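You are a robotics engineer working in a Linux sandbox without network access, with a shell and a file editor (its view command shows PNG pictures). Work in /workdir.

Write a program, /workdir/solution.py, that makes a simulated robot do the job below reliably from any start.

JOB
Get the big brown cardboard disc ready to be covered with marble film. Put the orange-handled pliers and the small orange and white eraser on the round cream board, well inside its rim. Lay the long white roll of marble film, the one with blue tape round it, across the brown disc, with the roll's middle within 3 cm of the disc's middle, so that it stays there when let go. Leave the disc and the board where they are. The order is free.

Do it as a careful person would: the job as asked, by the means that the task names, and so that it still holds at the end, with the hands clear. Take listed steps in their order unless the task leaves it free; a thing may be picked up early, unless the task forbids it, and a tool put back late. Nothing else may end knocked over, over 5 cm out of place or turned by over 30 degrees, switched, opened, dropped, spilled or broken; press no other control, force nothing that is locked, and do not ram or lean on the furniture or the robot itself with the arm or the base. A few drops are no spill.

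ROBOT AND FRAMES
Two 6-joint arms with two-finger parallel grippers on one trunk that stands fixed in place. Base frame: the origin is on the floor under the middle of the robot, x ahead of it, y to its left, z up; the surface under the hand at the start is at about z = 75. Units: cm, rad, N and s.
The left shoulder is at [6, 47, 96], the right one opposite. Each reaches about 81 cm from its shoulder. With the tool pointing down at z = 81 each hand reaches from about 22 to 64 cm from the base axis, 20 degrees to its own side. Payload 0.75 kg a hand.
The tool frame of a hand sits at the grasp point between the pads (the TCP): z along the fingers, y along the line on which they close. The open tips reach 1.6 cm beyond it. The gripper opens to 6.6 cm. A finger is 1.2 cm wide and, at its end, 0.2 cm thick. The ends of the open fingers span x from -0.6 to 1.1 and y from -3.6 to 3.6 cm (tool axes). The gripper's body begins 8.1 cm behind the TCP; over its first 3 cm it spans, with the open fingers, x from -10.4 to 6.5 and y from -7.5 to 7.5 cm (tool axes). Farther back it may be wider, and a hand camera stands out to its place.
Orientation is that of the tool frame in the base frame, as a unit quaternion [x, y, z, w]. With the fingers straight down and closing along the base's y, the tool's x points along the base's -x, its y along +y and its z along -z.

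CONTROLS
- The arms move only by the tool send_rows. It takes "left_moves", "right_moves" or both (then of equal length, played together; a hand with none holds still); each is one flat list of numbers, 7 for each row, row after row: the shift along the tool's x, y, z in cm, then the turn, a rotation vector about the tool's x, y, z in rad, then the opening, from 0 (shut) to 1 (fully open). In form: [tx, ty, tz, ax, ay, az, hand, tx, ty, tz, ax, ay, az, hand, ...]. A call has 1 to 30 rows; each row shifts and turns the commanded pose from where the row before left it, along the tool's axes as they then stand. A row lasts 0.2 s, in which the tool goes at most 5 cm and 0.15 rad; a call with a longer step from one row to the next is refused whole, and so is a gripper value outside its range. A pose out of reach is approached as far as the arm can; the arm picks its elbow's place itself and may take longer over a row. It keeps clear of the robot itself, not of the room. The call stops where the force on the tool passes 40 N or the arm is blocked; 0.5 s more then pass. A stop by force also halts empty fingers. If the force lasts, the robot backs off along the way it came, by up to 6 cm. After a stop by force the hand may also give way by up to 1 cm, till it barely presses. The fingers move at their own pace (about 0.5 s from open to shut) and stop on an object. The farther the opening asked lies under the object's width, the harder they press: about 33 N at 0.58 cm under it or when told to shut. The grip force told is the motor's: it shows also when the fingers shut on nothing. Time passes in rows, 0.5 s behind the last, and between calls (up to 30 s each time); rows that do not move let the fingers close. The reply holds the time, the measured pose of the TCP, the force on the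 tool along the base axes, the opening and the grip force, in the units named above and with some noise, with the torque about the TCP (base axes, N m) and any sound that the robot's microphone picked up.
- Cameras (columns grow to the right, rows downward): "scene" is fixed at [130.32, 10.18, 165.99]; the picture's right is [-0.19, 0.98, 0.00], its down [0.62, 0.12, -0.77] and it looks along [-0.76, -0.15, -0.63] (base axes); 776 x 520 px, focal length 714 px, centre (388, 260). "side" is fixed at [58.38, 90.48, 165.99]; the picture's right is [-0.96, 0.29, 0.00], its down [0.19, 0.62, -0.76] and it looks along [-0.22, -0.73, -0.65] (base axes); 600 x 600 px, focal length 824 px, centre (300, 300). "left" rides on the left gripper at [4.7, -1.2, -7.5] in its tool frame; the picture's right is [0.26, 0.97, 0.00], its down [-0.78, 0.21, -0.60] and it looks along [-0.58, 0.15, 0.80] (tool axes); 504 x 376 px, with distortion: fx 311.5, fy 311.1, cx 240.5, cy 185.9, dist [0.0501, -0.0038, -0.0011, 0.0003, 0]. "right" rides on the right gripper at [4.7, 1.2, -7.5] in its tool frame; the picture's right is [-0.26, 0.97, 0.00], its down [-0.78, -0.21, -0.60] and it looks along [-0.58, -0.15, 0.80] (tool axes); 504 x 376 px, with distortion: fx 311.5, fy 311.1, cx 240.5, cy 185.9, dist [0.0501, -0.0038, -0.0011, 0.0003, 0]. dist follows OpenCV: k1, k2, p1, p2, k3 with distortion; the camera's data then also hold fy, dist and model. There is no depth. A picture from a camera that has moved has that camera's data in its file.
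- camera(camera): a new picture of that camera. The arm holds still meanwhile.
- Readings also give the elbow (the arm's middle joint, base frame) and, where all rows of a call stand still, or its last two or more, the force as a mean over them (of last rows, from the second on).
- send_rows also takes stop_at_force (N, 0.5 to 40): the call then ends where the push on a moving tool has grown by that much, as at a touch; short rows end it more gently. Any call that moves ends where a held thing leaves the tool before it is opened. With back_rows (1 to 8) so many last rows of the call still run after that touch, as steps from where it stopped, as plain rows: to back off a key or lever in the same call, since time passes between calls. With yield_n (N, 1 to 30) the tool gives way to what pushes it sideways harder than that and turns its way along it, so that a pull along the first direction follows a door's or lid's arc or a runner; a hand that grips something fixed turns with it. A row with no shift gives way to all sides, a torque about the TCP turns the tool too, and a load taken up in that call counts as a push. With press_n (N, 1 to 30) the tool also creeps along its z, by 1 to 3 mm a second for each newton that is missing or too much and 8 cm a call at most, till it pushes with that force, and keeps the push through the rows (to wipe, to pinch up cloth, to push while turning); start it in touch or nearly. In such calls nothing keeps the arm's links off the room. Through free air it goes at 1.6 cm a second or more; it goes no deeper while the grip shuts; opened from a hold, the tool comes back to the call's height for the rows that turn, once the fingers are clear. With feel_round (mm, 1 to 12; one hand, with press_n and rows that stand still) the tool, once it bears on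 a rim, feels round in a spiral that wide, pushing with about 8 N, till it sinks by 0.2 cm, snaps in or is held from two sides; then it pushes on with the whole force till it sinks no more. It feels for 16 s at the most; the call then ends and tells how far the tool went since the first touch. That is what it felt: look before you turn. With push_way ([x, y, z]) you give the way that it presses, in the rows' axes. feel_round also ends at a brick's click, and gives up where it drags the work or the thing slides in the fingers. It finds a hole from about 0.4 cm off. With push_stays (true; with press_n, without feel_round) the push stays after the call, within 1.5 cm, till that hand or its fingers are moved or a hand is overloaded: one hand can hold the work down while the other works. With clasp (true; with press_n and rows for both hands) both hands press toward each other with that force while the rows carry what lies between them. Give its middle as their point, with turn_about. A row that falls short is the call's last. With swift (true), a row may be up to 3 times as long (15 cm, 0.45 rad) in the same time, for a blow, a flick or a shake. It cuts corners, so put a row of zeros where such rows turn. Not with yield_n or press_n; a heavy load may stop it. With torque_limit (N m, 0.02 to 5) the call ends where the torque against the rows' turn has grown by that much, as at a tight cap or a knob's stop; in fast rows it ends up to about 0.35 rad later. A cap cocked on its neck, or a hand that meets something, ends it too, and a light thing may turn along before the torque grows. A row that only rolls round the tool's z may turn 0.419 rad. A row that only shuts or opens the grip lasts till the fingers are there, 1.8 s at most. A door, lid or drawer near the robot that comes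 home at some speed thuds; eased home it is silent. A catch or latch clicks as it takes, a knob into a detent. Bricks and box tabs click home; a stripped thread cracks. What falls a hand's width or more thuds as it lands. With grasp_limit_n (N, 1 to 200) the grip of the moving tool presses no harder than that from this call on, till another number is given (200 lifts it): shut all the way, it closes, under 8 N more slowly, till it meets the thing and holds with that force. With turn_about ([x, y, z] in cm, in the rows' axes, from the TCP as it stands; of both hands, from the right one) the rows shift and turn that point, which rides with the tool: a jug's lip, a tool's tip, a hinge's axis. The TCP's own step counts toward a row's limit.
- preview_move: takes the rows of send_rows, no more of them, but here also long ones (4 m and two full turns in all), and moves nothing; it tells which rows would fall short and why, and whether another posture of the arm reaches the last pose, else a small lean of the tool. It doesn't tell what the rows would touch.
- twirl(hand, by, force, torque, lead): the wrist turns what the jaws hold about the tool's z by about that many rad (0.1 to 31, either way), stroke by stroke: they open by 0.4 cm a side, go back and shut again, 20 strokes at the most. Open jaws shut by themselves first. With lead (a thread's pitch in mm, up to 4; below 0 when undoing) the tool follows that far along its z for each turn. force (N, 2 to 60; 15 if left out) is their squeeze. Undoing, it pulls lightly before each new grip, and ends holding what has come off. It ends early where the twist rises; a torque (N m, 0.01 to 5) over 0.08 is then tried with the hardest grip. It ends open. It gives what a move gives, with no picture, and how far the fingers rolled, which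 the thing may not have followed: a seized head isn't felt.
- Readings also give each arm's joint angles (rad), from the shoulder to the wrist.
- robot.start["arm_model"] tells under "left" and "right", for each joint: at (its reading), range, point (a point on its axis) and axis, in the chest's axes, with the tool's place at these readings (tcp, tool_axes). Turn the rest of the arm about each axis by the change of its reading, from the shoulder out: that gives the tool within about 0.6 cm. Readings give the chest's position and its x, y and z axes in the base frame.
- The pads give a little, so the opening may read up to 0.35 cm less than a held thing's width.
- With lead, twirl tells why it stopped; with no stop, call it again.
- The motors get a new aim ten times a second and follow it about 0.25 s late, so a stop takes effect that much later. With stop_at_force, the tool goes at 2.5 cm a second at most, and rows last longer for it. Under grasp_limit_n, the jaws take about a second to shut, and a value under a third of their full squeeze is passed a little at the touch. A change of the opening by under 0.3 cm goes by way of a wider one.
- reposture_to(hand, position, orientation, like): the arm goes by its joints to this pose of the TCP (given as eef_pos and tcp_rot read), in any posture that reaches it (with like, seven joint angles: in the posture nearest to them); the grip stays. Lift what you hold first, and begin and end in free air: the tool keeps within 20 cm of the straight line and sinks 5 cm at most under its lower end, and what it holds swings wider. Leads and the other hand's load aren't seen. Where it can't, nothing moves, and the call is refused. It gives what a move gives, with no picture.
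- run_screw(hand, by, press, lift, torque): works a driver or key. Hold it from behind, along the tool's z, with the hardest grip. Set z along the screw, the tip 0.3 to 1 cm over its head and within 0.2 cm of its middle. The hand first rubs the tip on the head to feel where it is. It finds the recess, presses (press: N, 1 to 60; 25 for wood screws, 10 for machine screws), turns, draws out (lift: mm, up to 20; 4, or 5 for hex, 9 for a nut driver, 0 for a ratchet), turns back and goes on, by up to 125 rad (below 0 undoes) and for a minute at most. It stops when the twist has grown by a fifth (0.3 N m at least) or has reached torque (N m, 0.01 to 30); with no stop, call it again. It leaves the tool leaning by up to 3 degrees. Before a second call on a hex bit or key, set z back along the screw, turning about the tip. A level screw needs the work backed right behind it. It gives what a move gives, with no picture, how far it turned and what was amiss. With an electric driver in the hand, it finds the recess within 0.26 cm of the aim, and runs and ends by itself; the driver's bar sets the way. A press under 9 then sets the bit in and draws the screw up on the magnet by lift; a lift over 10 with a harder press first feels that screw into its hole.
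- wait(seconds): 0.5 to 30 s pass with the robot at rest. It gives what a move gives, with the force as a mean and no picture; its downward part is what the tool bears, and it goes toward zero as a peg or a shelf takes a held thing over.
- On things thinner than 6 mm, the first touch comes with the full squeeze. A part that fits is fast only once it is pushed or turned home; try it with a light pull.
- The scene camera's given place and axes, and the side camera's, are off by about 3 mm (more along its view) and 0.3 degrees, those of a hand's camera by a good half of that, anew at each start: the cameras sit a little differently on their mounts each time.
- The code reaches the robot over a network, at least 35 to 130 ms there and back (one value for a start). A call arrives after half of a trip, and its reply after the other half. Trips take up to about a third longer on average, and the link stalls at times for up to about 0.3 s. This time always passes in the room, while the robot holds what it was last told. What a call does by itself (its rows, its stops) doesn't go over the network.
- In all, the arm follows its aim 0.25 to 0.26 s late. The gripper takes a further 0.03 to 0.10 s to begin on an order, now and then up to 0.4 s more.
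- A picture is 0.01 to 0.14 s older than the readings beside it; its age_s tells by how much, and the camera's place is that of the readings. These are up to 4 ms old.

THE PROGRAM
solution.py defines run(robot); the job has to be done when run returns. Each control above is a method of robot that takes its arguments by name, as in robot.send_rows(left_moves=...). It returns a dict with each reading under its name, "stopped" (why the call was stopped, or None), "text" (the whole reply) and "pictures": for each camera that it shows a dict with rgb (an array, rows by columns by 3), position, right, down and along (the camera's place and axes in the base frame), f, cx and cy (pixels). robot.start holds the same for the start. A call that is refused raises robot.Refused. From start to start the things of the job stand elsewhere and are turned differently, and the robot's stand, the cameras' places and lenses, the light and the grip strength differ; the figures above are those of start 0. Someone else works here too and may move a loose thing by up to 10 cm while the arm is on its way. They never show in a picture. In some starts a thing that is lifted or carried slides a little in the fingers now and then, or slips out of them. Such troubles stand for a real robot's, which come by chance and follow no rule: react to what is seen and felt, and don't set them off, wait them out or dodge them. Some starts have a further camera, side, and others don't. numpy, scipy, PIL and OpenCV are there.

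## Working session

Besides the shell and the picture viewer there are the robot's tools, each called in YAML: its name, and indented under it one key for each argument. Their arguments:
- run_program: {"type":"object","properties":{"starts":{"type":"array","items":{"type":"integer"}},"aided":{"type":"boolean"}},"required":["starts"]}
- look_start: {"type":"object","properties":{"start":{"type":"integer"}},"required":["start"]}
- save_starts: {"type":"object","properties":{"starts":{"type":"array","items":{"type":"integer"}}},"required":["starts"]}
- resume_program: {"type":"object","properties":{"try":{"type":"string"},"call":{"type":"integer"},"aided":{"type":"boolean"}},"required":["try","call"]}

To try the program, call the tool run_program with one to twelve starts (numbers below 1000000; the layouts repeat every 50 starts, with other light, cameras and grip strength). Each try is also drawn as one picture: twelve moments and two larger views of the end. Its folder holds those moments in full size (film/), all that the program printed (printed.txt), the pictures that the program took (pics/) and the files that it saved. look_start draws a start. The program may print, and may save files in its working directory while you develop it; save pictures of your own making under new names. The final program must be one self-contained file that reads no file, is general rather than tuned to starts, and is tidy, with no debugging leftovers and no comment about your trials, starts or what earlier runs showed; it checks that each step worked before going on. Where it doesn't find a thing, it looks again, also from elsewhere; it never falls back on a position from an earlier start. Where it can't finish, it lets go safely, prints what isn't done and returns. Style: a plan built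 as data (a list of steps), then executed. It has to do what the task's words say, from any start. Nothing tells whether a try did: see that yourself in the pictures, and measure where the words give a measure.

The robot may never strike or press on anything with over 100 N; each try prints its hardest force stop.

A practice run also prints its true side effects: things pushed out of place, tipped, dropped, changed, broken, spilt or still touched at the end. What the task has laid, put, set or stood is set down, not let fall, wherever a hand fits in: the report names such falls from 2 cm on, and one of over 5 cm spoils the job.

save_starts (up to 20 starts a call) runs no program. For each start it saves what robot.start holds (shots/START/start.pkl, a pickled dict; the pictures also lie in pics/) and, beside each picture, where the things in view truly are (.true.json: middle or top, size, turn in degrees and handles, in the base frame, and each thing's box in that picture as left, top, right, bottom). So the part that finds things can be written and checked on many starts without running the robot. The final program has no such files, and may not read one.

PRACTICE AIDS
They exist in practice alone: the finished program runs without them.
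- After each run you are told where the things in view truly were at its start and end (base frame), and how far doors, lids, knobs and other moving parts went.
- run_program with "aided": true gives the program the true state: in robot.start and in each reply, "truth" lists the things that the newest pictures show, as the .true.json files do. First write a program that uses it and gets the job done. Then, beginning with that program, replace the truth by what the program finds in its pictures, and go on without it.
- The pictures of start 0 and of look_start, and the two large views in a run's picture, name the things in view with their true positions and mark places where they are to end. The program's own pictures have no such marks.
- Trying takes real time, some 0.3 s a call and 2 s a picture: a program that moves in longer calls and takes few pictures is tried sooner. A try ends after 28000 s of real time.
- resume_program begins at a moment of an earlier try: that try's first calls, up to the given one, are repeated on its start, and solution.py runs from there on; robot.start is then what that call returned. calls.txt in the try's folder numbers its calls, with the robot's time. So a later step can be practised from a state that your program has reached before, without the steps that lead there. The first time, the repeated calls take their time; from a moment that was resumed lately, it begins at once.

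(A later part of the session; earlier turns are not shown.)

run_program:
  starts: [101,102,104,105,108,109,110,112,113,115,116,117]

```text
start 101: the program ran to its end; ended at 326 s after 249 calls; force stops 0; side effects: none; picture: runs/022_start101/film.png
truly, at the start (base frame, cm): eraser middle [35.3, -15.5, 75.9], turned -90.0 degrees; cream board top [28.2, 14.0, 75.2], turned -168.0 degrees; pliers middle [30.1, -20.0, 76.0], turned -90.0 degrees; taped marble film roll middle [61.9, -3.4, 77.1], turned -90.0 degrees; brown cardboard disc top [31.0, -20.0, 75.3], turned -90.0 degrees; pliers handle middle [32.5, -17.9, 76.0], turned to -0.0 degrees (shut 0.0, open 22.0); cardboard disc middle [31.0, -20.0, 75.2], turned -90.0 degrees; cream board disc middle [26.1, 13.6, 75.1], turned -168.0 degrees; plain cardboard petal middle [45.4, 27.5, 75.1], turned -76.0 degrees; mirror piece middle [42.0, 35.9, 75.5], turned -1.0 degrees; mirror piece middle [44.9, 36.2, 75.5], turned 34.0 degrees; mirror piece middle [47.2, 35.9, 75.5], turned 29.0 degrees; mirror piece middle [42.3, 38.0, 75.5], turned -7.0 degrees; plain cardboard petal middle [59.4, 27.8, 75.1], turned -98.0 degrees; mirror piece middle [47.1, 38.0, 75.5], turned 82.0 degrees; mirror piece middle [44.2, 39.3, 75.5], turned 46.0 degrees
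truly, at the end (base frame, cm): eraser middle [24.3, 17.1, 75.7], turned -135.0 degrees; cream board top [28.2, 14.0, 75.2], turned -168.0 degrees; pliers middle [28.6, 11.8, 75.9], turned -118.0 degrees; taped marble film roll middle [32.0, -20.1, 77.4], turned -94.0 degrees; brown cardboard disc top [31.0, -19.9, 75.3], turned -90.0 degrees; cream board disc middle [26.1, 13.6, 75.1], turned -168.0 degrees; cardboard disc middle [31.0, -19.9, 75.2], turned -90.0 degrees; pliers handle middle [31.7, 12.4, 75.8], turned to 0.0 degrees (shut 0.0, open 22.0)
truly, parts that move: pliers handle turns from 0 (shut) to 22 (open) degrees: -0 at the start, -0 to -0 on the way, 0 at the end; glue gun stand turns from 0 (shut) to 135 (open) degrees: -0 at the start, -0 to -0 on the way, -0 at the end; glue gun trigger turns from 0 (shut) to 16 (open) degrees: -0 at the start, -0 to -0 on the way, -0 at the end; glue gun switch slides from 0 (shut) to 9 (open) mm: -0 at the start, -0 to -0 on the way, -0 at the end
pliers onto the cream board: right hand, from (30.9, -20.5) at 91 deg to (29.4, 10.8) at 60 deg
eraser onto the cream board: right hand, from (35.2, -14.6) at 91 deg to (40.0, -0.6) at 91 deg
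eraser onto the cream board: left hand, from (39.9, -0.5) at 91 deg to (24.6, 17.7) at 45 deg
film roll onto the brown disc: right hand, from (61.9, -3.5) at 90 deg to (51.1, -10.1) at 90 deg
film roll onto the brown disc: right hand, from (51.7, -9.7) at 90 deg to (31.1, -20.0) at 88 deg
All steps are done.

start 102: the program ran to its end; ended at 389 s after 284 calls; force stops 0; side effects: none; picture: runs/022_start102/film.png
truly, at the start (base frame, cm): eraser middle [35.3, -15.5, 75.9], turned -90.0 degrees; cream board top [27.1, 15.5, 75.2], turned -88.0 degrees; pliers middle [30.1, -20.0, 76.0], turned -90.0 degrees; taped marble film roll middle [58.0, -4.5, 77.1], turned -90.0 degrees; brown cardboard disc top [31.0, -20.0, 75.3], turned -90.0 degrees; cream board disc middle [27.1, 13.4, 75.1], turned -88.0 degrees; pliers handle middle [32.5, -17.9, 76.0], turned to -0.0 degrees (shut 0.0, open 22.0); cardboard disc middle [31.0, -20.0, 75.2], turned -90.0 degrees; plain cardboard petal middle [45.4, 27.5, 75.1], turned -76.0 degrees; mirror piece middle [42.0, 35.9, 75.5], turned -1.0 degrees; mirror piece middle [44.9, 36.2, 75.5], turned 34.0 degrees; mirror piece middle [47.2, 35.9, 75.5], turned 29.0 degrees; glue gun stand middle [49.3, -44.3, 76.6], turned to -0.0 degrees (shut 0.0, open 135.0); mirror piece middle [42.3, 38.0, 75.5], turned -7.0 degrees; plain cardboard petal middle [59.4, 27.8, 75.1], turned -98.0 degrees; mirror piece middle [47.1, 38.0, 75.5], turned 82.0 degrees
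truly, at the end (base frame, cm): eraser middle [23.9, 16.0, 75.7], turned -120.0 degrees; cream board top [27.2, 15.5, 75.2], turned -88.0 degrees; pliers middle [28.2, 12.0, 75.9], turned -124.0 degrees; taped marble film roll middle [31.0, -19.6, 77.4], turned -92.0 degrees; brown cardboard disc top [31.1, -19.8, 75.3], turned -90.0 degrees; cream board disc middle [27.2, 13.4, 75.1], turned -88.0 degrees; cardboard disc middle [31.1, -19.8, 75.2], turned -90.0 degrees; pliers handle middle [31.3, 12.3, 75.8], turned to 0.0 degrees (shut 0.0, open 22.0)
truly, parts that move: pliers handle turns from 0 (shut) to 22 (open) degrees: -0 at the start, -0 to -0 on the way, 0 at the end; glue gun stand turns from 0 (shut) to 135 (open) degrees: -0 at the start, -0 to -0 on the way, -0 at the end; glue gun switch slides from 0 (shut) to 9 (open) mm: -0 at the start, -0 to -0 on the way, -0 at the end; glue gun trigger turns from 0 (shut) to 16 (open) degrees: -0 at the start, -0 to -0 on the way, -0 at the end
pliers onto the cream board: right hand, from (31.1, -20.2) at 91 deg to (30.0, 10.7) at 60 deg
eraser onto the cream board: right hand, from (35.4, -14.3) at 92 deg to (36.9, 9.7) at 72 deg
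eraser onto the cream board: left hand, from (36.3, 10.3) at 73 deg to (24.2, 16.8) at 60 deg
film roll onto the brown disc: right hand, from (58.2, -4.4) at 90 deg to (31.0, -19.8) at 16 deg
film roll onto the brown disc: right hand, from (33.6, -14.7) at 49 deg to (31.1, -19.7) at 96 deg
film roll onto the brown disc: right hand, from (29.9, -21.1) at 97 deg to (31.1, -19.7) at 88 deg
All steps are done.

start 104: the program ran to its end; ended at 270 s after 192 calls; force stops 0; side effects: none; picture: runs/022_start104/film.png
truly, at the start (base frame, cm): eraser middle [35.3, -15.5, 75.9], turned -90.0 degrees; cream board top [32.7, 9.2, 75.2], turned 88.0 degrees; pliers middle [30.1, -20.0, 76.0], turned -90.0 degrees; taped marble film roll middle [62.8, -10.5, 77.1], turned -90.0 degrees; brown cardboard disc top [31.0, -20.0, 75.3], turned -90.0 degrees; cream board disc middle [32.9, 11.3, 75.1], turned 88.0 degrees; pliers handle middle [32.5, -17.9, 76.0], turned to -0.0 degrees (shut 0.0, open 22.0); cardboard disc middle [31.0, -20.0, 75.2], turned -90.0 degrees; plain cardboard petal middle [45.4, 27.5, 75.1], turned -76.0 degrees; glue gun stand middle [49.3, -44.3, 76.6], turned to -0.0 degrees (shut 0.0, open 135.0); loaded glue stick middle [55.3, -53.7, 86.8], turned 124.0 degrees; glue gun middle [53.1, -50.4, 77.8], turned 124.0 degrees; mirror piece middle [42.0, 35.9, 75.5], turned -1.0 degrees; mirror piece middle [44.9, 36.2, 75.5], turned 34.0 degrees; mirror piece middle [47.2, 35.9, 75.5], turned 29.0 degrees; glue gun trigger middle [53.9, -51.6, 79.4], turned to -0.0 degrees (shut 0.0, open 16.0)
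truly, at the end (base frame, cm): eraser middle [37.0, 8.2, 75.7], turned -118.0 degrees; cream board top [32.7, 9.2, 75.2], turned 88.0 degrees; pliers middle [29.1, 9.2, 75.9], turned -88.0 degrees; taped marble film roll middle [31.8, -19.1, 77.4], turned -110.0 degrees; brown cardboard disc top [31.1, -19.8, 75.3], turned -90.0 degrees; cardboard disc middle [31.1, -19.7, 75.2], turned -90.0 degrees; pliers handle middle [31.4, 11.4, 75.8], turned to 0.0 degrees (shut 0.0, open 22.0); cream board disc middle [32.9, 11.3, 75.1], turned 88.0 degrees
truly, parts that move: pliers handle turns from 0 (shut) to 22 (open) degrees: -0 at the start, -0 to -0 on the way, 0 at the end; glue gun stand turns from 0 (shut) to 135 (open) degrees: -0 at the start, -0 to -0 on the way, -0 at the end; glue gun trigger turns from 0 (shut) to 16 (open) degrees: -0 at the start, -0 to -0 on the way, -0 at the end
pliers onto the cream board: right hand, from (31.1, -20.3) at 90 deg to (29.6, 10.3) at 90 deg
eraser onto the cream board: right hand, from (35.4, -14.3) at 93 deg to (37.3, 9.9) at 60 deg
film roll onto the brown disc: right hand, from (63.1, -10.6) at 90 deg to (53.4, -9.6) at 90 deg
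film roll onto the brown disc: right hand, from (54.2, -9.0) at 89 deg to (31.4, -19.5) at 72 deg
All steps are done.

start 105: the program ran to its end; ended at 212 s after 150 calls; force stops 0; side effects: none; picture: runs/022_start105/film.png
truly, at the start (base frame, cm): eraser middle [40.3, -15.5, 75.9], turned -90.0 degrees; cream board top [34.0, 16.0, 75.2], turned -90.0 degrees; pliers middle [35.1, -20.0, 76.0], turned -90.0 degrees; taped marble film roll middle [57.1, -11.4, 77.1], turned -90.0 degrees; brown cardboard disc top [36.0, -20.0, 75.3], turned -90.0 degrees; pliers handle middle [37.5, -17.9, 76.0], turned to -0.0 degrees (shut 0.0, open 22.0); cream board disc middle [33.9, 13.9, 75.1], turned -90.0 degrees; cardboard disc middle [36.0, -20.0, 75.2], turned -90.0 degrees; glue gun stand middle [54.3, -44.3, 76.6], turned to -0.0 degrees (shut 0.0, open 135.0); plain cardboard petal middle [50.4, 27.5, 75.1], turned -76.0 degrees; glue gun switch middle [57.5, -52.8, 83.9], slid to -0.0 (shut 0.0, open 0.9); loaded glue stick middle [60.3, -53.7, 86.8], turned 124.0 degrees
truly, at the end (base frame, cm): eraser middle [37.8, 9.6, 75.7], turned -119.0 degrees; cream board top [34.0, 16.0, 75.2], turned -90.0 degrees; pliers middle [29.3, 11.7, 75.9], turned -89.0 degrees; taped marble film roll middle [36.2, -19.1, 77.4], turned -104.0 degrees; brown cardboard disc top [36.0, -19.8, 75.3], turned -90.0 degrees; pliers handle middle [31.7, 13.7, 75.8], turned to 0.0 degrees (shut 0.0, open 22.0); cream board disc middle [34.0, 13.9, 75.1], turned -90.0 degrees; cardboard disc middle [36.0, -19.8, 75.2], turned -90.0 degrees
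truly, parts that move: pliers handle turns from 0 (shut) to 22 (open) degrees: -0 at the start, -0 to -0 on the way, 0 at the end; glue gun stand turns from 0 (shut) to 135 (open) degrees: -0 at the start, -0 to -0 on the way, -0 at the end; glue gun switch slides from 0 (shut) to 9 (open) mm: -0 at the start, -0 to -0 on the way, -0 at the end
pliers onto the cream board: right hand, from (36.0, -19.9) at 91 deg to (30.1, 12.4) at 90 deg
eraser onto the cream board: right hand, from (40.3, -14.2) at 88 deg to (37.9, 10.9) at 60 deg
film roll onto the brown disc: right hand, from (57.3, -11.4) at 90 deg to (36.0, -19.5) at 76 deg
All steps are done.

start 108: the program ran to its end; ended at 318 s after 244 calls; force stops 0; side effects: none; picture: runs/022_start108/film.png
truly, at the start (base frame, cm): eraser middle [35.3, -5.5, 75.9], turned -90.0 degrees; cream board top [27.5, 22.1, 75.2], turned 94.0 degrees; pliers middle [30.1, -10.0, 76.0], turned -90.0 degrees; taped marble film roll middle [61.9, 9.3, 77.1], turned -90.0 degrees; brown cardboard disc top [31.0, -10.0, 75.3], turned -90.0 degrees; pliers handle middle [32.5, -7.9, 76.0], turned to -0.0 degrees (shut 0.0, open 22.0); cream board disc middle [27.4, 24.2, 75.1], turned 94.0 degrees; cardboard disc middle [31.0, -10.0, 75.2], turned -90.0 degrees; plain cardboard petal middle [45.4, 37.5, 75.1], turned -76.0 degrees; mirror piece middle [42.0, 45.9, 75.5], turned -1.0 degrees; mirror piece middle [44.9, 46.2, 75.5], turned 34.0 degrees; mirror piece middle [47.2, 45.9, 75.5], turned 29.0 degrees; mirror piece middle [42.3, 48.0, 75.5], turned -7.0 degrees; glue gun stand middle [49.3, -34.3, 76.6], turned to -0.0 degrees (shut 0.0, open 135.0); mirror piece middle [40.6, 50.0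, 75.5], turned -44.0 degrees; mirror piece middle [47.1, 48.0, 75.5], turned 82.0 degrees
truly, at the end (base frame, cm): eraser middle [22.9, 19.4, 75.7], turned -107.0 degrees; cream board top [27.5, 22.1, 75.2], turned 94.0 degrees; pliers middle [29.6, 22.5, 75.9], turned -77.0 degrees; taped marble film roll middle [29.5, -10.5, 77.4], turned -81.0 degrees; brown cardboard disc top [29.6, -10.3, 75.3], turned -91.0 degrees; cream board disc middle [27.4, 24.2, 75.1], turned 94.0 degrees; pliers handle middle [31.5, 25.1, 75.8], turned to 0.0 degrees (shut 0.0, open 22.0); cardboard disc middle [29.6, -10.3, 75.2], turned -91.0 degrees
truly, parts that move: pliers handle turns from 0 (shut) to 22 (open) degrees: -0 at the start, -0 to -0 on the way, 0 at the end; glue gun stand turns from 0 (shut) to 135 (open) degrees: -0 at the start, -0 to -0 on the way, -0 at the end; glue gun switch slides from 0 (shut) to 9 (open) mm: -0 at the start, -0 to -0 on the way, -0 at the end; glue gun trigger turns from 0 (shut) to 16 (open) degrees: -0 at the start, -0 to -0 on the way, -0 at the end
pliers onto the cream board: left hand, from (30.6, -10.1) at 91 deg to (29.9, 23.9) at 105 deg
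eraser onto the cream board: left hand, from (34.8, -4.4) at 90 deg to (22.8, 21.1) at 75 deg
film roll onto the brown disc: left hand, from (61.3, 9.4) at 90 deg to (50.7, 4.0) at 100 deg
film roll onto the brown disc: left hand, from (50.8, 3.2) at 100 deg to (30.7, -9.9) at 72 deg
Looking again, because the left arm was stopped: stopped in row 17 (left hand): the held thing left the tool; the commanded pose is now the measured one.
film roll onto the brown disc: right hand, from (46.0, -0.7) at 92 deg to (29.1, -10.0) at 100 deg
All steps are done.

start 109: the program ran to its end; ended at 198 s after 143 calls; force stops 0; side effects: none; picture: runs/022_start109/film.png
truly, at the start (base frame, cm): eraser middle [35.3, -10.5, 75.9], turned -90.0 degrees; cream board top [27.2, 20.3, 75.2], turned -95.0 degrees; pliers middle [30.1, -15.0, 76.0], turned -90.0 degrees; taped marble film roll middle [53.6, -9.1, 77.1], turned -90.0 degrees; brown cardboard disc top [31.0, -15.0, 75.3], turned -90.0 degrees; cream board disc middle [26.9, 18.2, 75.1], turned -95.0 degrees; plain cardboard petal middle [45.4, 32.5, 75.1], turned -76.0 degrees; pliers handle middle [32.5, -12.9, 76.0], turned to -0.0 degrees (shut 0.0, open 22.0); cardboard disc middle [31.0, -15.0, 75.2], turned -90.0 degrees; mirror piece middle [42.0, 40.9, 75.5], turned -1.0 degrees; mirror piece middle [44.9, 41.2, 75.5], turned 34.0 degrees; mirror piece middle [47.2, 40.9, 75.5], turned 29.0 degrees; glue gun stand middle [49.3, -39.3, 76.6], turned to -0.0 degrees (shut 0.0, open 135.0); mirror piece middle [42.3, 43.0, 75.5], turned -7.0 degrees; plain cardboard petal middle [59.4, 32.8, 75.1], turned -98.0 degrees; mirror piece middle [47.1, 43.0, 75.5], turned 82.0 degrees
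truly, at the end (base frame, cm): eraser middle [24.3, 21.0, 75.7], turned -121.0 degrees; cream board top [27.2, 20.3, 75.2], turned -95.0 degrees; pliers middle [28.7, 15.1, 75.9], turned -124.0 degrees; taped marble film roll middle [31.2, -14.4, 77.4], turned -104.0 degrees; brown cardboard disc top [31.0, -14.8, 75.3], turned -90.0 degrees; cream board disc middle [26.9, 18.2, 75.1], turned -95.0 degrees; cardboard disc middle [31.0, -14.8, 75.2], turned -90.0 degrees; pliers handle middle [31.8, 15.4, 75.8], turned to 0.0 degrees (shut 0.0, open 22.0)
truly, parts that move: pliers handle turns from 0 (shut) to 22 (open) degrees: -0 at the start, -0 to -0 on the way, 0 at the end; glue gun stand turns from 0 (shut) to 135 (open) degrees: -0 at the start, -0 to -0 on the way, -0 at the end; glue gun trigger turns from 0 (shut) to 16 (open) degrees: -0 at the start, -0 to -0 on the way, -0 at the end
pliers onto the cream board: right hand, from (31.9, -15.0) at 92 deg to (30.0, 14.8) at 60 deg
eraser onto the cream board: left hand, from (36.0, -9.2) at 90 deg to (26.4, 22.0) at 60 deg
film roll onto the brown disc: right hand, from (54.4, -8.9) at 89 deg to (31.9, -14.4) at 76 deg
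All steps are done.

start 110: the program ran to its end; ended at 318 s after 238 calls; force stops 0; side effects: none; picture: runs/022_start110/film.png
truly, at the start (base frame, cm): eraser middle [35.3, -15.5, 75.9], turned -90.0 degrees; cream board top [25.0, 13.8, 75.2], turned -83.0 degrees; pliers middle [30.1, -20.0, 76.0], turned -90.0 degrees; taped marble film roll middle [62.3, -7.9, 77.1], turned -90.0 degrees; brown cardboard disc top [31.0, -20.0, 75.3], turned -90.0 degrees; pliers handle middle [32.5, -17.9, 76.0], turned to -0.0 degrees (shut 0.0, open 22.0); cardboard disc middle [31.0, -20.0, 75.2], turned -90.0 degrees; cream board disc middle [25.2, 11.7, 75.1], turned -83.0 degrees; plain cardboard petal middle [45.4, 27.5, 75.1], turned -76.0 degrees; mirror piece middle [42.0, 35.9, 75.5], turned -1.0 degrees; mirror piece middle [44.9, 36.2, 75.5], turned 34.0 degrees; mirror piece middle [47.2, 35.9, 75.5], turned 29.0 degrees; plain cardboard petal middle [59.4, 27.8, 75.1], turned -98.0 degrees; mirror piece middle [42.3, 38.0, 75.5], turned -7.0 degrees; glue gun stand middle [49.3, -44.3, 76.6], turned to -0.0 degrees (shut 0.0, open 135.0); mirror piece middle [47.1, 38.0, 75.5], turned 82.0 degrees
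truly, at the end (base frame, cm): eraser middle [22.9, 15.6, 75.7], turned -121.0 degrees; cream board top [25.0, 13.8, 75.2], turned -83.0 degrees; pliers middle [26.7, 10.5, 75.9], turned -123.0 degrees; taped marble film roll middle [31.3, -19.8, 77.4], turned -90.0 degrees; brown cardboard disc top [31.1, -19.8, 75.3], turned -90.0 degrees; cream board disc middle [25.2, 11.7, 75.1], turned -83.0 degrees; cardboard disc middle [31.1, -19.8, 75.2], turned -90.0 degrees; pliers handle middle [29.9, 10.9, 75.8], turned to 0.0 degrees (shut 0.0, open 22.0)
truly, parts that move: pliers handle turns from 0 (shut) to 22 (open) degrees: -0 at the start, -0 to -0 on the way, 0 at the end; glue gun stand turns from 0 (shut) to 135 (open) degrees: -0 at the start, -0 to -0 on the way, -0 at the end; glue gun trigger turns from 0 (shut) to 16 (open) degrees: -0 at the start, -0 to -0 on the way, -0 at the end
pliers onto the cream board: right hand, from (31.4, -20.6) at 91 deg to (28.6, 9.1) at 60 deg
eraser onto the cream board: right hand, from (35.7, -14.6) at 91 deg to (35.3, 7.4) at 51 deg
eraser onto the cream board: left hand, from (34.2, 8.8) at 54 deg to (23.9, 16.1) at 60 deg
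film roll onto the brown disc: right hand, from (62.7, -7.9) at 90 deg to (51.5, -9.8) at 90 deg
film roll onto the brown disc: right hand, from (50.6, -9.9) at 92 deg to (31.5, -19.7) at 88 deg
All steps are done.

start 112: the program ran to its end; ended at 278 s after 220 calls; force stops 0; side effects: none; picture: runs/022_start112/film.png
truly, at the start (base frame, cm): eraser middle [35.3, -10.5, 75.9], turned -90.0 degrees; cream board top [24.1, 13.1, 75.2], turned 91.0 degrees; pliers middle [30.1, -15.0, 76.0], turned -90.0 degrees; taped marble film roll middle [51.0, -10.3, 77.1], turned -90.0 degrees; brown cardboard disc top [31.0, -15.0, 75.3], turned -90.0 degrees; glue gun stand middle [49.3, -39.3, 76.6], turned to -0.0 degrees (shut 0.0, open 135.0); loaded glue stick middle [55.3, -48.7, 86.8], turned 124.0 degrees; cream board disc middle [24.2, 15.2, 75.1], turned 91.0 degrees; glue gun middle [53.1, -45.4, 77.8], turned 124.0 degrees; pliers handle middle [32.5, -12.9, 76.0], turned to -0.0 degrees (shut 0.0, open 22.0); cardboard disc middle [31.0, -15.0, 75.2], turned -90.0 degrees; plain cardboard petal middle [45.4, 32.5, 75.1], turned -76.0 degrees; mirror piece middle [42.0, 40.9, 75.5], turned -1.0 degrees; mirror piece middle [44.9, 41.2, 75.5], turned 34.0 degrees; mirror piece middle [47.2, 40.9, 75.5], turned 29.0 degrees
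truly, at the end (base frame, cm): eraser middle [23.9, 9.4, 75.7], turned -75.0 degrees; cream board top [24.2, 13.1, 75.2], turned 91.0 degrees; pliers middle [27.9, 14.9, 75.9], turned -60.0 degrees; taped marble film roll middle [31.5, -15.4, 77.4], turned -108.0 degrees; brown cardboard disc top [31.0, -15.1, 75.3], turned -90.0 degrees; cream board disc middle [24.2, 15.2, 75.1], turned 91.0 degrees; pliers handle middle [29.0, 17.9, 75.8], turned to 0.0 degrees (shut 0.0, open 22.0); cardboard disc middle [31.0, -15.1, 75.2], turned -90.0 degrees
truly, parts that move: glue gun stand turns from 0 (shut) to 135 (open) degrees: -0 at the start, -0 to -0 on the way, -0 at the end; pliers handle turns from 0 (shut) to 22 (open) degrees: -0 at the start, -0 to -0 on the way, 0 at the end
pliers onto the cream board: right hand, from (31.1, -16.1) at 91 deg to (29.9, 7.9) at 71 deg
pliers onto the cream board: left hand, from (29.8, 7.9) at 73 deg to (28.0, 15.4) at 120 deg
Looking again, because the left arm was stopped: stopped in row 8 (left hand): the held thing left the tool; the commanded pose is now the measured one.
pliers onto the cream board: left hand, from (28.1, 14.9) at 121 deg to (28.0, 15.4) at 120 deg
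eraser onto the cream board: right hand, from (35.4, -10.3) at 90 deg to (24.0, 9.5) at 105 deg
film roll onto the brown disc: right hand, from (51.3, -11.1) at 90 deg to (31.2, -15.9) at 72 deg
All steps are done.

start 113: the program ran to its end; ended at 300 s after 219 calls; force stops 0; side effects: none; picture: runs/022_start113/film.png
truly, at the start (base frame, cm): eraser middle [35.3, -15.5, 75.9], turned -90.0 degrees; cream board top [32.8, 12.4, 75.3], turned 1.0 degrees; pliers middle [30.1, -20.0, 76.0], turned -90.0 degrees; taped marble film roll middle [59.4, -15.4, 77.1], turned -90.0 degrees; brown cardboard disc top [31.0, -20.0, 75.3], turned -90.0 degrees; glue gun switch middle [52.5, -52.8, 83.9], slid to -0.0 (shut 0.0, open 0.9); loaded glue stick middle [55.3, -53.7, 86.8], turned 124.0 degrees; glue gun stand middle [49.3, -44.2, 76.6], turned to -0.0 degrees (shut 0.0, open 135.0); glue gun middle [53.1, -50.4, 77.8], turned 124.0 degrees; glue gun trigger middle [53.9, -51.6, 79.4], turned to -0.0 degrees (shut 0.0, open 16.0); cream board disc middle [34.9, 12.3, 75.2], turned 1.0 degrees; pliers handle middle [32.5, -17.9, 76.0], turned to -0.0 degrees (shut 0.0, open 22.0); cardboard disc middle [31.0, -20.0, 75.2], turned -90.0 degrees; plain cardboard petal middle [45.3, 27.5, 75.1], turned -76.0 degrees
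truly, at the end (base frame, cm): eraser middle [36.9, 7.3, 75.8], turned -106.0 degrees; cream board top [32.8, 12.4, 75.3], turned 1.0 degrees; pliers middle [29.4, 11.2, 76.0], turned -92.0 degrees; taped marble film roll middle [31.0, -19.4, 77.4], turned -72.0 degrees; brown cardboard disc top [30.8, -19.9, 75.3], turned -90.0 degrees; cardboard disc middle [30.8, -19.9, 75.2], turned -90.0 degrees; pliers handle middle [31.9, 13.1, 76.0], turned to 0.0 degrees (shut 0.0, open 22.0); cream board disc middle [34.9, 12.4, 75.2], turned 1.0 degrees
truly, parts that move: glue gun switch slides from 0 (shut) to 9 (open) mm: -0 at the start, -0 to -0 on the way, -0 at the end; glue gun stand turns from 0 (shut) to 135 (open) degrees: -0 at the start, -0 to -0 on the way, -0 at the end; glue gun trigger turns from 0 (shut) to 16 (open) degrees: -0 at the start, -0 to -0 on the way, -0 at the end; pliers handle turns from 0 (shut) to 22 (open) degrees: -0 at the start, -0 to -0 on the way, 0 at the end
pliers onto the cream board: right hand, from (31.4, -19.1) at 90 deg to (31.1, 12.2) at 90 deg
eraser onto the cream board: right hand, from (35.8, -13.3) at 91 deg to (37.8, 9.7) at 75 deg
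Looking again, because the right arm was stopped: stopped in row 6 (right hand): the held thing left the tool; the commanded pose is now the measured one.
eraser onto the cream board: right hand, from (35.4, -13.2) at 93 deg to (37.8, 9.6) at 75 deg
film roll onto the brown disc: right hand, from (59.8, -14.3) at 90 deg to (51.4, -10.4) at 80 deg
film roll onto the brown disc: right hand, from (51.7, -10.4) at 80 deg to (31.4, -18.4) at 108 deg
All steps are done.

start 115: the program ran to its end; ended at 214 s after 152 calls; force stops 0; side effects: none; picture: runs/022_start115/film.png
truly, at the start (base frame, cm): eraser middle [35.3, -5.5, 75.9], turned -90.0 degrees; cream board top [27.3, 20.1, 75.2], turned 88.0 degrees; pliers middle [30.1, -10.0, 76.0], turned -90.0 degrees; taped marble film roll middle [53.6, -4.9, 77.1], turned -90.0 degrees; brown cardboard disc top [31.0, -10.0, 75.3], turned -90.0 degrees; cream board disc middle [27.5, 22.2, 75.1], turned 88.0 degrees; pliers handle middle [32.5, -7.9, 76.0], turned to -0.0 degrees (shut 0.0, open 22.0); cardboard disc middle [31.0, -10.0, 75.2], turned -90.0 degrees; plain cardboard petal middle [45.4, 37.5, 75.1], turned -76.0 degrees; glue gun stand middle [49.3, -34.3, 76.6], turned to -0.0 degrees (shut 0.0, open 135.0); mirror piece middle [42.0, 45.9, 75.5], turned -1.0 degrees; mirror piece middle [44.9, 46.2, 75.5], turned 34.0 degrees; mirror piece middle [47.2, 45.9, 75.5], turned 29.0 degrees; plain cardboard petal middle [59.4, 37.8, 75.1], turned -98.0 degrees; mirror piece middle [42.3, 48.0, 75.5], turned -7.0 degrees; mirror piece middle [47.1, 48.0, 75.5], turned 82.0 degrees
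truly, at the end (base frame, cm): eraser middle [25.1, 18.7, 75.7], turned -90.0 degrees; cream board top [27.3, 20.1, 75.2], turned 88.0 degrees; pliers middle [29.5, 24.0, 75.9], turned -75.0 degrees; taped marble film roll middle [31.4, -9.5, 77.4], turned -105.0 degrees; brown cardboard disc top [31.0, -10.1, 75.3], turned -90.0 degrees; cream board disc middle [27.5, 22.2, 75.1], turned 88.0 degrees; pliers handle middle [31.4, 26.6, 75.8], turned to 0.0 degrees (shut 0.0, open 22.0); cardboard disc middle [31.0, -10.1, 75.2], turned -90.0 degrees
truly, parts that move: pliers handle turns from 0 (shut) to 22 (open) degrees: -0 at the start, -0 to -0 on the way, 0 at the end; glue gun stand turns from 0 (shut) to 135 (open) degrees: -0 at the start, -0 to -0 on the way, -0 at the end; glue gun trigger turns from 0 (shut) to 16 (open) degrees: -0 at the start, -0 to -0 on the way, -0 at the end
pliers onto the cream board: left hand, from (31.2, -10.3) at 91 deg to (30.1, 23.1) at 105 deg
eraser onto the cream board: left hand, from (35.6, -4.5) at 91 deg to (25.2, 19.0) at 90 deg
film roll onto the brown disc: right hand, from (54.0, -4.8) at 90 deg to (31.5, -10.0) at 76 deg
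All steps are done.

start 116: the program ran to its end; ended at 270 s after 199 calls; force stops 0; side effects: none; picture: runs/022_start116/film.png
truly, at the start (base frame, cm): eraser middle [40.3, -15.5, 75.9], turned -90.0 degrees; cream board top [34.0, 16.0, 75.2], turned -90.0 degrees; pliers middle [35.1, -20.0, 76.0], turned -90.0 degrees; taped marble film roll middle [61.1, -4.1, 77.1], turned -90.0 degrees; brown cardboard disc top [36.0, -20.0, 75.3], turned -90.0 degrees; pliers handle middle [37.5, -17.9, 76.0], turned to -0.0 degrees (shut 0.0, open 22.0); cardboard disc middle [36.0, -20.0, 75.2], turned -90.0 degrees; cream board disc middle [33.9, 13.9, 75.1], turned -90.0 degrees; plain cardboard petal middle [50.4, 27.5, 75.1], turned -76.0 degrees; glue gun stand middle [54.3, -44.3, 76.6], turned to -0.0 degrees (shut 0.0, open 135.0); mirror piece middle [47.0, 35.9, 75.5], turned -1.0 degrees; mirror piece middle [49.9, 36.2, 75.5], turned 34.0 degrees; mirror piece middle [47.3, 38.0, 75.5], turned -7.0 degrees; mirror piece middle [52.2, 35.9, 75.5], turned 29.0 degrees; mirror piece middle [45.6, 40.0, 75.5], turned -44.0 degrees; mirror piece middle [49.2, 39.3, 75.5], turned 46.0 degrees
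truly, at the end (base frame, cm): eraser middle [35.8, 9.6, 75.7], turned -105.0 degrees; cream board top [34.0, 16.0, 75.2], turned -90.0 degrees; pliers middle [28.8, 13.3, 75.9], turned -92.0 degrees; taped marble film roll middle [36.5, -19.0, 77.4], turned -103.0 degrees; brown cardboard disc top [36.2, -19.7, 75.3], turned -90.0 degrees; pliers handle middle [31.3, 15.2, 75.8], turned to -0.0 degrees (shut 0.0, open 22.0); cream board disc middle [34.0, 13.9, 75.1], turned -90.0 degrees; cardboard disc middle [36.2, -19.7, 75.2], turned -90.0 degrees
truly, parts that move: pliers handle turns from 0 (shut) to 22 (open) degrees: -0 at the start, -0 to -0 on the way, -0 at the end; glue gun stand turns from 0 (shut) to 135 (open) degrees: -0 at the start, -0 to -0 on the way, -0 at the end; glue gun trigger turns from 0 (shut) to 16 (open) degrees: -0 at the start, -0 to -0 on the way, -0 at the end
pliers onto the cream board: right hand, from (36.0, -20.0) at 91 deg to (30.1, 12.7) at 90 deg
eraser onto the cream board: right hand, from (40.4, -14.3) at 91 deg to (36.8, 10.3) at 75 deg
film roll onto the brown disc: right hand, from (61.1, -4.1) at 90 deg to (56.3, -9.4) at 90 deg
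film roll onto the brown disc: right hand, from (56.3, -9.2) at 90 deg to (36.2, -19.4) at 76 deg
All steps are done.

start 117: the program ran to its end; ended at 264 s after 198 calls; force stops 0; side effects: none; picture: runs/022_start117/film.png
truly, at the start (base frame, cm): eraser middle [35.3, -15.5, 75.9], turned -90.0 degrees; cream board top [31.0, 10.7, 75.2], turned 180.0 degrees; pliers middle [30.1, -20.0, 76.0], turned -90.0 degrees; taped marble film roll middle [59.1, -8.0, 77.1], turned -90.0 degrees; brown cardboard disc top [31.0, -20.0, 75.3], turned -90.0 degrees; glue gun stand middle [49.3, -44.3, 76.6], turned to -0.0 degrees (shut 0.0, open 135.0); pliers handle middle [32.5, -17.9, 76.0], turned to -0.0 degrees (shut 0.0, open 22.0); cardboard disc middle [31.0, -20.0, 75.2], turned -90.0 degrees; glue gun middle [53.1, -50.4, 77.8], turned 124.0 degrees; loaded glue stick middle [55.3, -53.7, 86.8], turned 124.0 degrees; cream board disc middle [28.9, 10.8, 75.1], turned 180.0 degrees; glue gun trigger middle [53.9, -51.6, 79.4], turned to -0.0 degrees (shut 0.0, open 16.0); plain cardboard petal middle [45.4, 27.5, 75.1], turned -76.0 degrees
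truly, at the end (base frame, cm): eraser middle [32.9, 9.9, 75.7], turned -106.0 degrees; cream board top [31.0, 10.7, 75.2], turned 180.0 degrees; pliers middle [25.3, 9.2, 75.9], turned -75.0 degrees; taped marble film roll middle [31.1, -19.6, 77.4], turned -107.0 degrees; brown cardboard disc top [31.0, -19.9, 75.3], turned -90.0 degrees; pliers handle middle [27.2, 11.8, 75.8], turned to 0.0 degrees (shut 0.0, open 22.0); cardboard disc middle [31.0, -19.9, 75.2], turned -90.0 degrees; cream board disc middle [28.9, 10.8, 75.1], turned 180.0 degrees
truly, parts that move: glue gun stand turns from 0 (shut) to 135 (open) degrees: -0 at the start, -0 to -0 on the way, -0 at the end; pliers handle turns from 0 (shut) to 22 (open) degrees: -0 at the start, -0 to -0 on the way, 0 at the end; glue gun trigger turns from 0 (shut) to 16 (open) degrees: -0 at the start, -0 to -0 on the way, -0 at the end
pliers onto the cream board: right hand, from (30.8, -20.6) at 91 deg to (26.6, 8.6) at 105 deg
eraser onto the cream board: right hand, from (35.1, -14.8) at 91 deg to (33.4, 10.3) at 75 deg
film roll onto the brown disc: right hand, from (59.1, -8.3) at 90 deg to (51.1, -10.1) at 90 deg
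film roll onto the brown disc: right hand, from (51.1, -9.9) at 90 deg to (31.0, -20.1) at 72 deg
All steps are done.
```

```bash
cd /workdir && n=$(grep -n "film roll onto" runs/022_start102/log.txt | head -1 | cut -d: -f1) && tail -n +$((n-2)) runs/022_start102/log.txt | grep -E "^(##|survey|plan|  touch|  gap|  carried|  recheck)" | cut -c1-230
```

```text
survey pliers (28.6, 10.9) at 57 deg m0.98 | eraser (24.1, 16.4) at 65 deg m0.96 | brown d (31.0, -19.8) at 0 deg m0.95 | cream b (27.0, 12.9) at 0 deg m0.85 | film ro (58.2, -4.4) at 90 deg m0.84
plan right along 0.0 flip 0 lean 29 bank 15 lift 2.7 (58.2, -4.4) at 90 deg (46.6, -15.6) at 53 deg (31.0, -19.8) at 16 deg
## film roll onto the brown disc: right hand, from (58.2, -4.4) at 90 deg to (31.0, -19.8) at 16 deg
  gap 6.6 -> 6.61 0.0 F [1.7 9.2 5. ]
  recheck film roll (58.0, -4.5) at 90 deg [-0.18 -0.03] -0.1 m0.73
  recheck film roll (57.9, -4.5) at 90 deg [-0.09 -0.04] -0.2 m0.65
  gap 6.6 -> 6.61 0.0 F [-4.3 -3.4  4.4]
  touch 0.05
  gap 3.45 -> 4.21 21.8 F [15.6  9.5 -1.2]
  gap 3.45 -> 4.21 22.1 F [14.3  9.5 -1.5]
  carried err [1.36 0.9  1.87] [27.5 16.5 -7.8] 5.0
  touch 2.11
  gap 6.82 -> 6.5 0.2 F [ 1.4 -1.6 -3.2]
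survey pliers (28.6, 11.0) at 56 deg m0.97 | eraser (24.1, 16.4) at 66 deg m0.96 | brown d (31.1, -19.7) at 0 deg m0.75 | cream b (26.9, 13.1) at 0 deg m0.88 | film ro (33.6, -14.7) at 49 deg m0.80
plan right along 0.0 flip 0 lean 29 bank 0 lift 2.7 (33.6, -14.7) at 49 deg (36.0, -19.0) at 96 deg (31.1, -19.7) at 96 deg
## film roll onto the brown disc: right hand, from (33.6, -14.7) at 49 deg to (31.1, -19.7) at 96 deg
  gap 6.6 -> 6.5 0.0 F [ 1.5  5.3 -2.9]
  recheck film roll (34.3, -14.1) at 49 deg [0.69 0.64] 0.4 m0.78
  recheck film roll (34.3, -14.2) at 49 deg [-0.02 -0.11] -0.5 m0.72
  gap 6.6 -> 6.5 0.1 F [1.  0.  6.2]
  touch -0.05
  gap 3.45 -> 4.14 22.2 F [ 8.3  7.6 -3.1]
  gap 3.45 -> 4.14 21.4 F [ 7.5  7.5 -3.1]
  carried err [ 0.09 -0.    0.26] [ 12.9   5.3 -11.1] 4.14
  touch 0.71
  gap 5.54 -> 6.07 0.0 F [ 3.8  4.5 -9.3]
survey pliers (28.6, 10.9) at 56 deg m0.98 | eraser (24.1, 16.4) at 66 deg m0.96 | brown d (31.1, -19.7) at 0 deg m0.67 | cream b (26.9, 13.1) at 0 deg m0.89 | film ro (29.9, -21.1) at 97 deg m0.85
plan right along 0.0 flip 0 lean 0 bank 0 lift 2.7 (29.9, -21.1) at 97 deg (30.5, -20.4) at 88 deg (31.1, -19.7) at 88 deg
## film roll onto the brown disc: right hand, from (29.9, -21.1) at 97 deg to (31.1, -19.7) at 88 deg
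  gap 6.6 -> 6.57 0.1 F [-0.1  3.5 -6.6]
  recheck film roll (30.2, -20.4) at 97 deg [0.34 0.67] -0.2 m0.78
  recheck film roll (30.2, -20.4) at 97 deg [0.01 0.05] -0.2 m0.74
  gap 6.6 -> 6.57 0.0 F [0.3 0.8 6.6]
  touch 0.13
  gap 3.45 -> 3.93 21.9 F [ 6.7  6.  -2.7]
  gap 3.45 -> 3.93 21.2 F [ 6.3  6.4 -3.5]
  carried err [ 0.17 -0.04  0.12] [-10.6  -7.7   0.3] 3.93
  touch -0.03
  gap 5.32 -> 5.29 0.2 F [ 6.3  5.3 -8.1]
survey pliers (28.6, 11.0) at 56 deg m0.98 | eraser (24.1, 16.3) at 66 deg m0.95 | brown d (31.2, -19.6) at 0 deg m0.68 | cream b (26.9, 13.1) at 0 deg m0.86 | film ro (31.0, -20.0) at 89 deg m0.85
survey pliers (28.5, 10.9) at 56 deg m0.98 | eraser (24.1, 16.3) at 68 deg m0.94 | brown d (31.2, -19.7) at 0 deg m0.69 | cream b (27.0, 13.0) at 0 deg m0.87 | film ro (30.9, -20.0) at 89 deg m0.84
## All steps are done.
```

View /workdir/runs/022_start102/film.png

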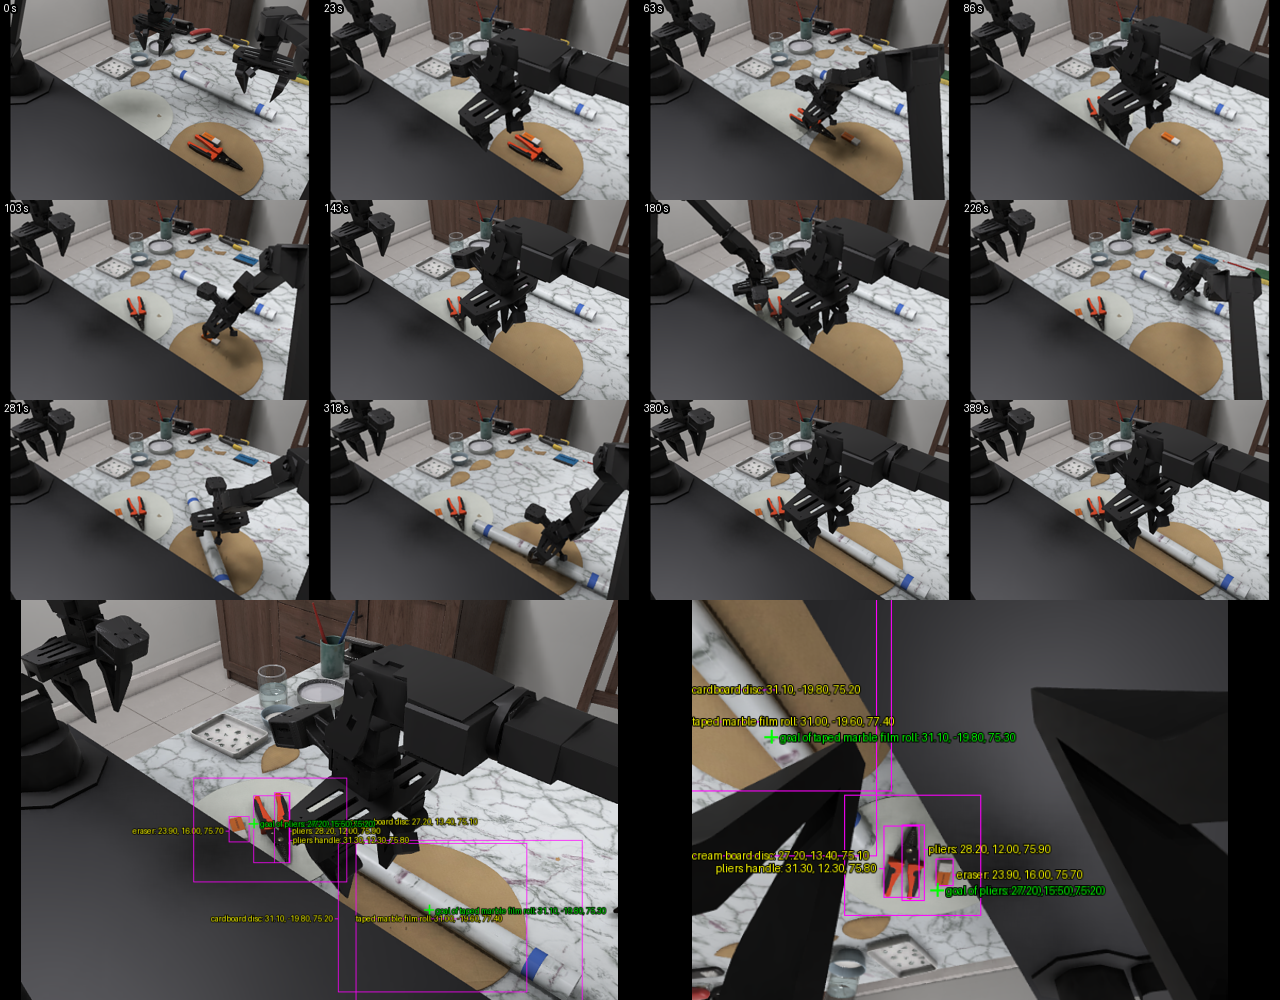

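```bash
cd /workdir && ls runs/022_start102/ && cat runs/022_start102/printed.txt && wc -l src/*.py
```

```text
calls.txt
film
film.png
hazard1.png
hazard3.png
log.txt
over0.png
pics
printed.txt
solution.py
pliers onto the cream board: right hand, from (31.1, -20.2) at 91 deg to (30.0, 10.7) at 60 deg
eraser onto the cream board: right hand, from (35.4, -14.3) at 92 deg to (36.9, 9.7) at 72 deg
eraser onto the cream board: left hand, from (36.3, 10.3) at 73 deg to (24.2, 16.8) at 60 deg
film roll onto the brown disc: right hand, from (58.2, -4.4) at 90 deg to (31.0, -19.8) at 16 deg
film roll onto the brown disc: right hand, from (33.6, -14.7) at 49 deg to (31.1, -19.7) at 96 deg
film roll onto the brown disc: right hand, from (29.9, -21.1) at 97 deg to (31.1, -19.7) at 88 deg
All steps are done.
  425 src/a_vision.py
  221 src/b_arm.py
  380 src/c_plan.py
  279 src/d_job.py
   55 src/x_exp1.py
   25 src/x_exp2.py
   27 src/x_exp3.py
    8 src/x_watch.py
   51 src/z_dev.py
 1471 total
```

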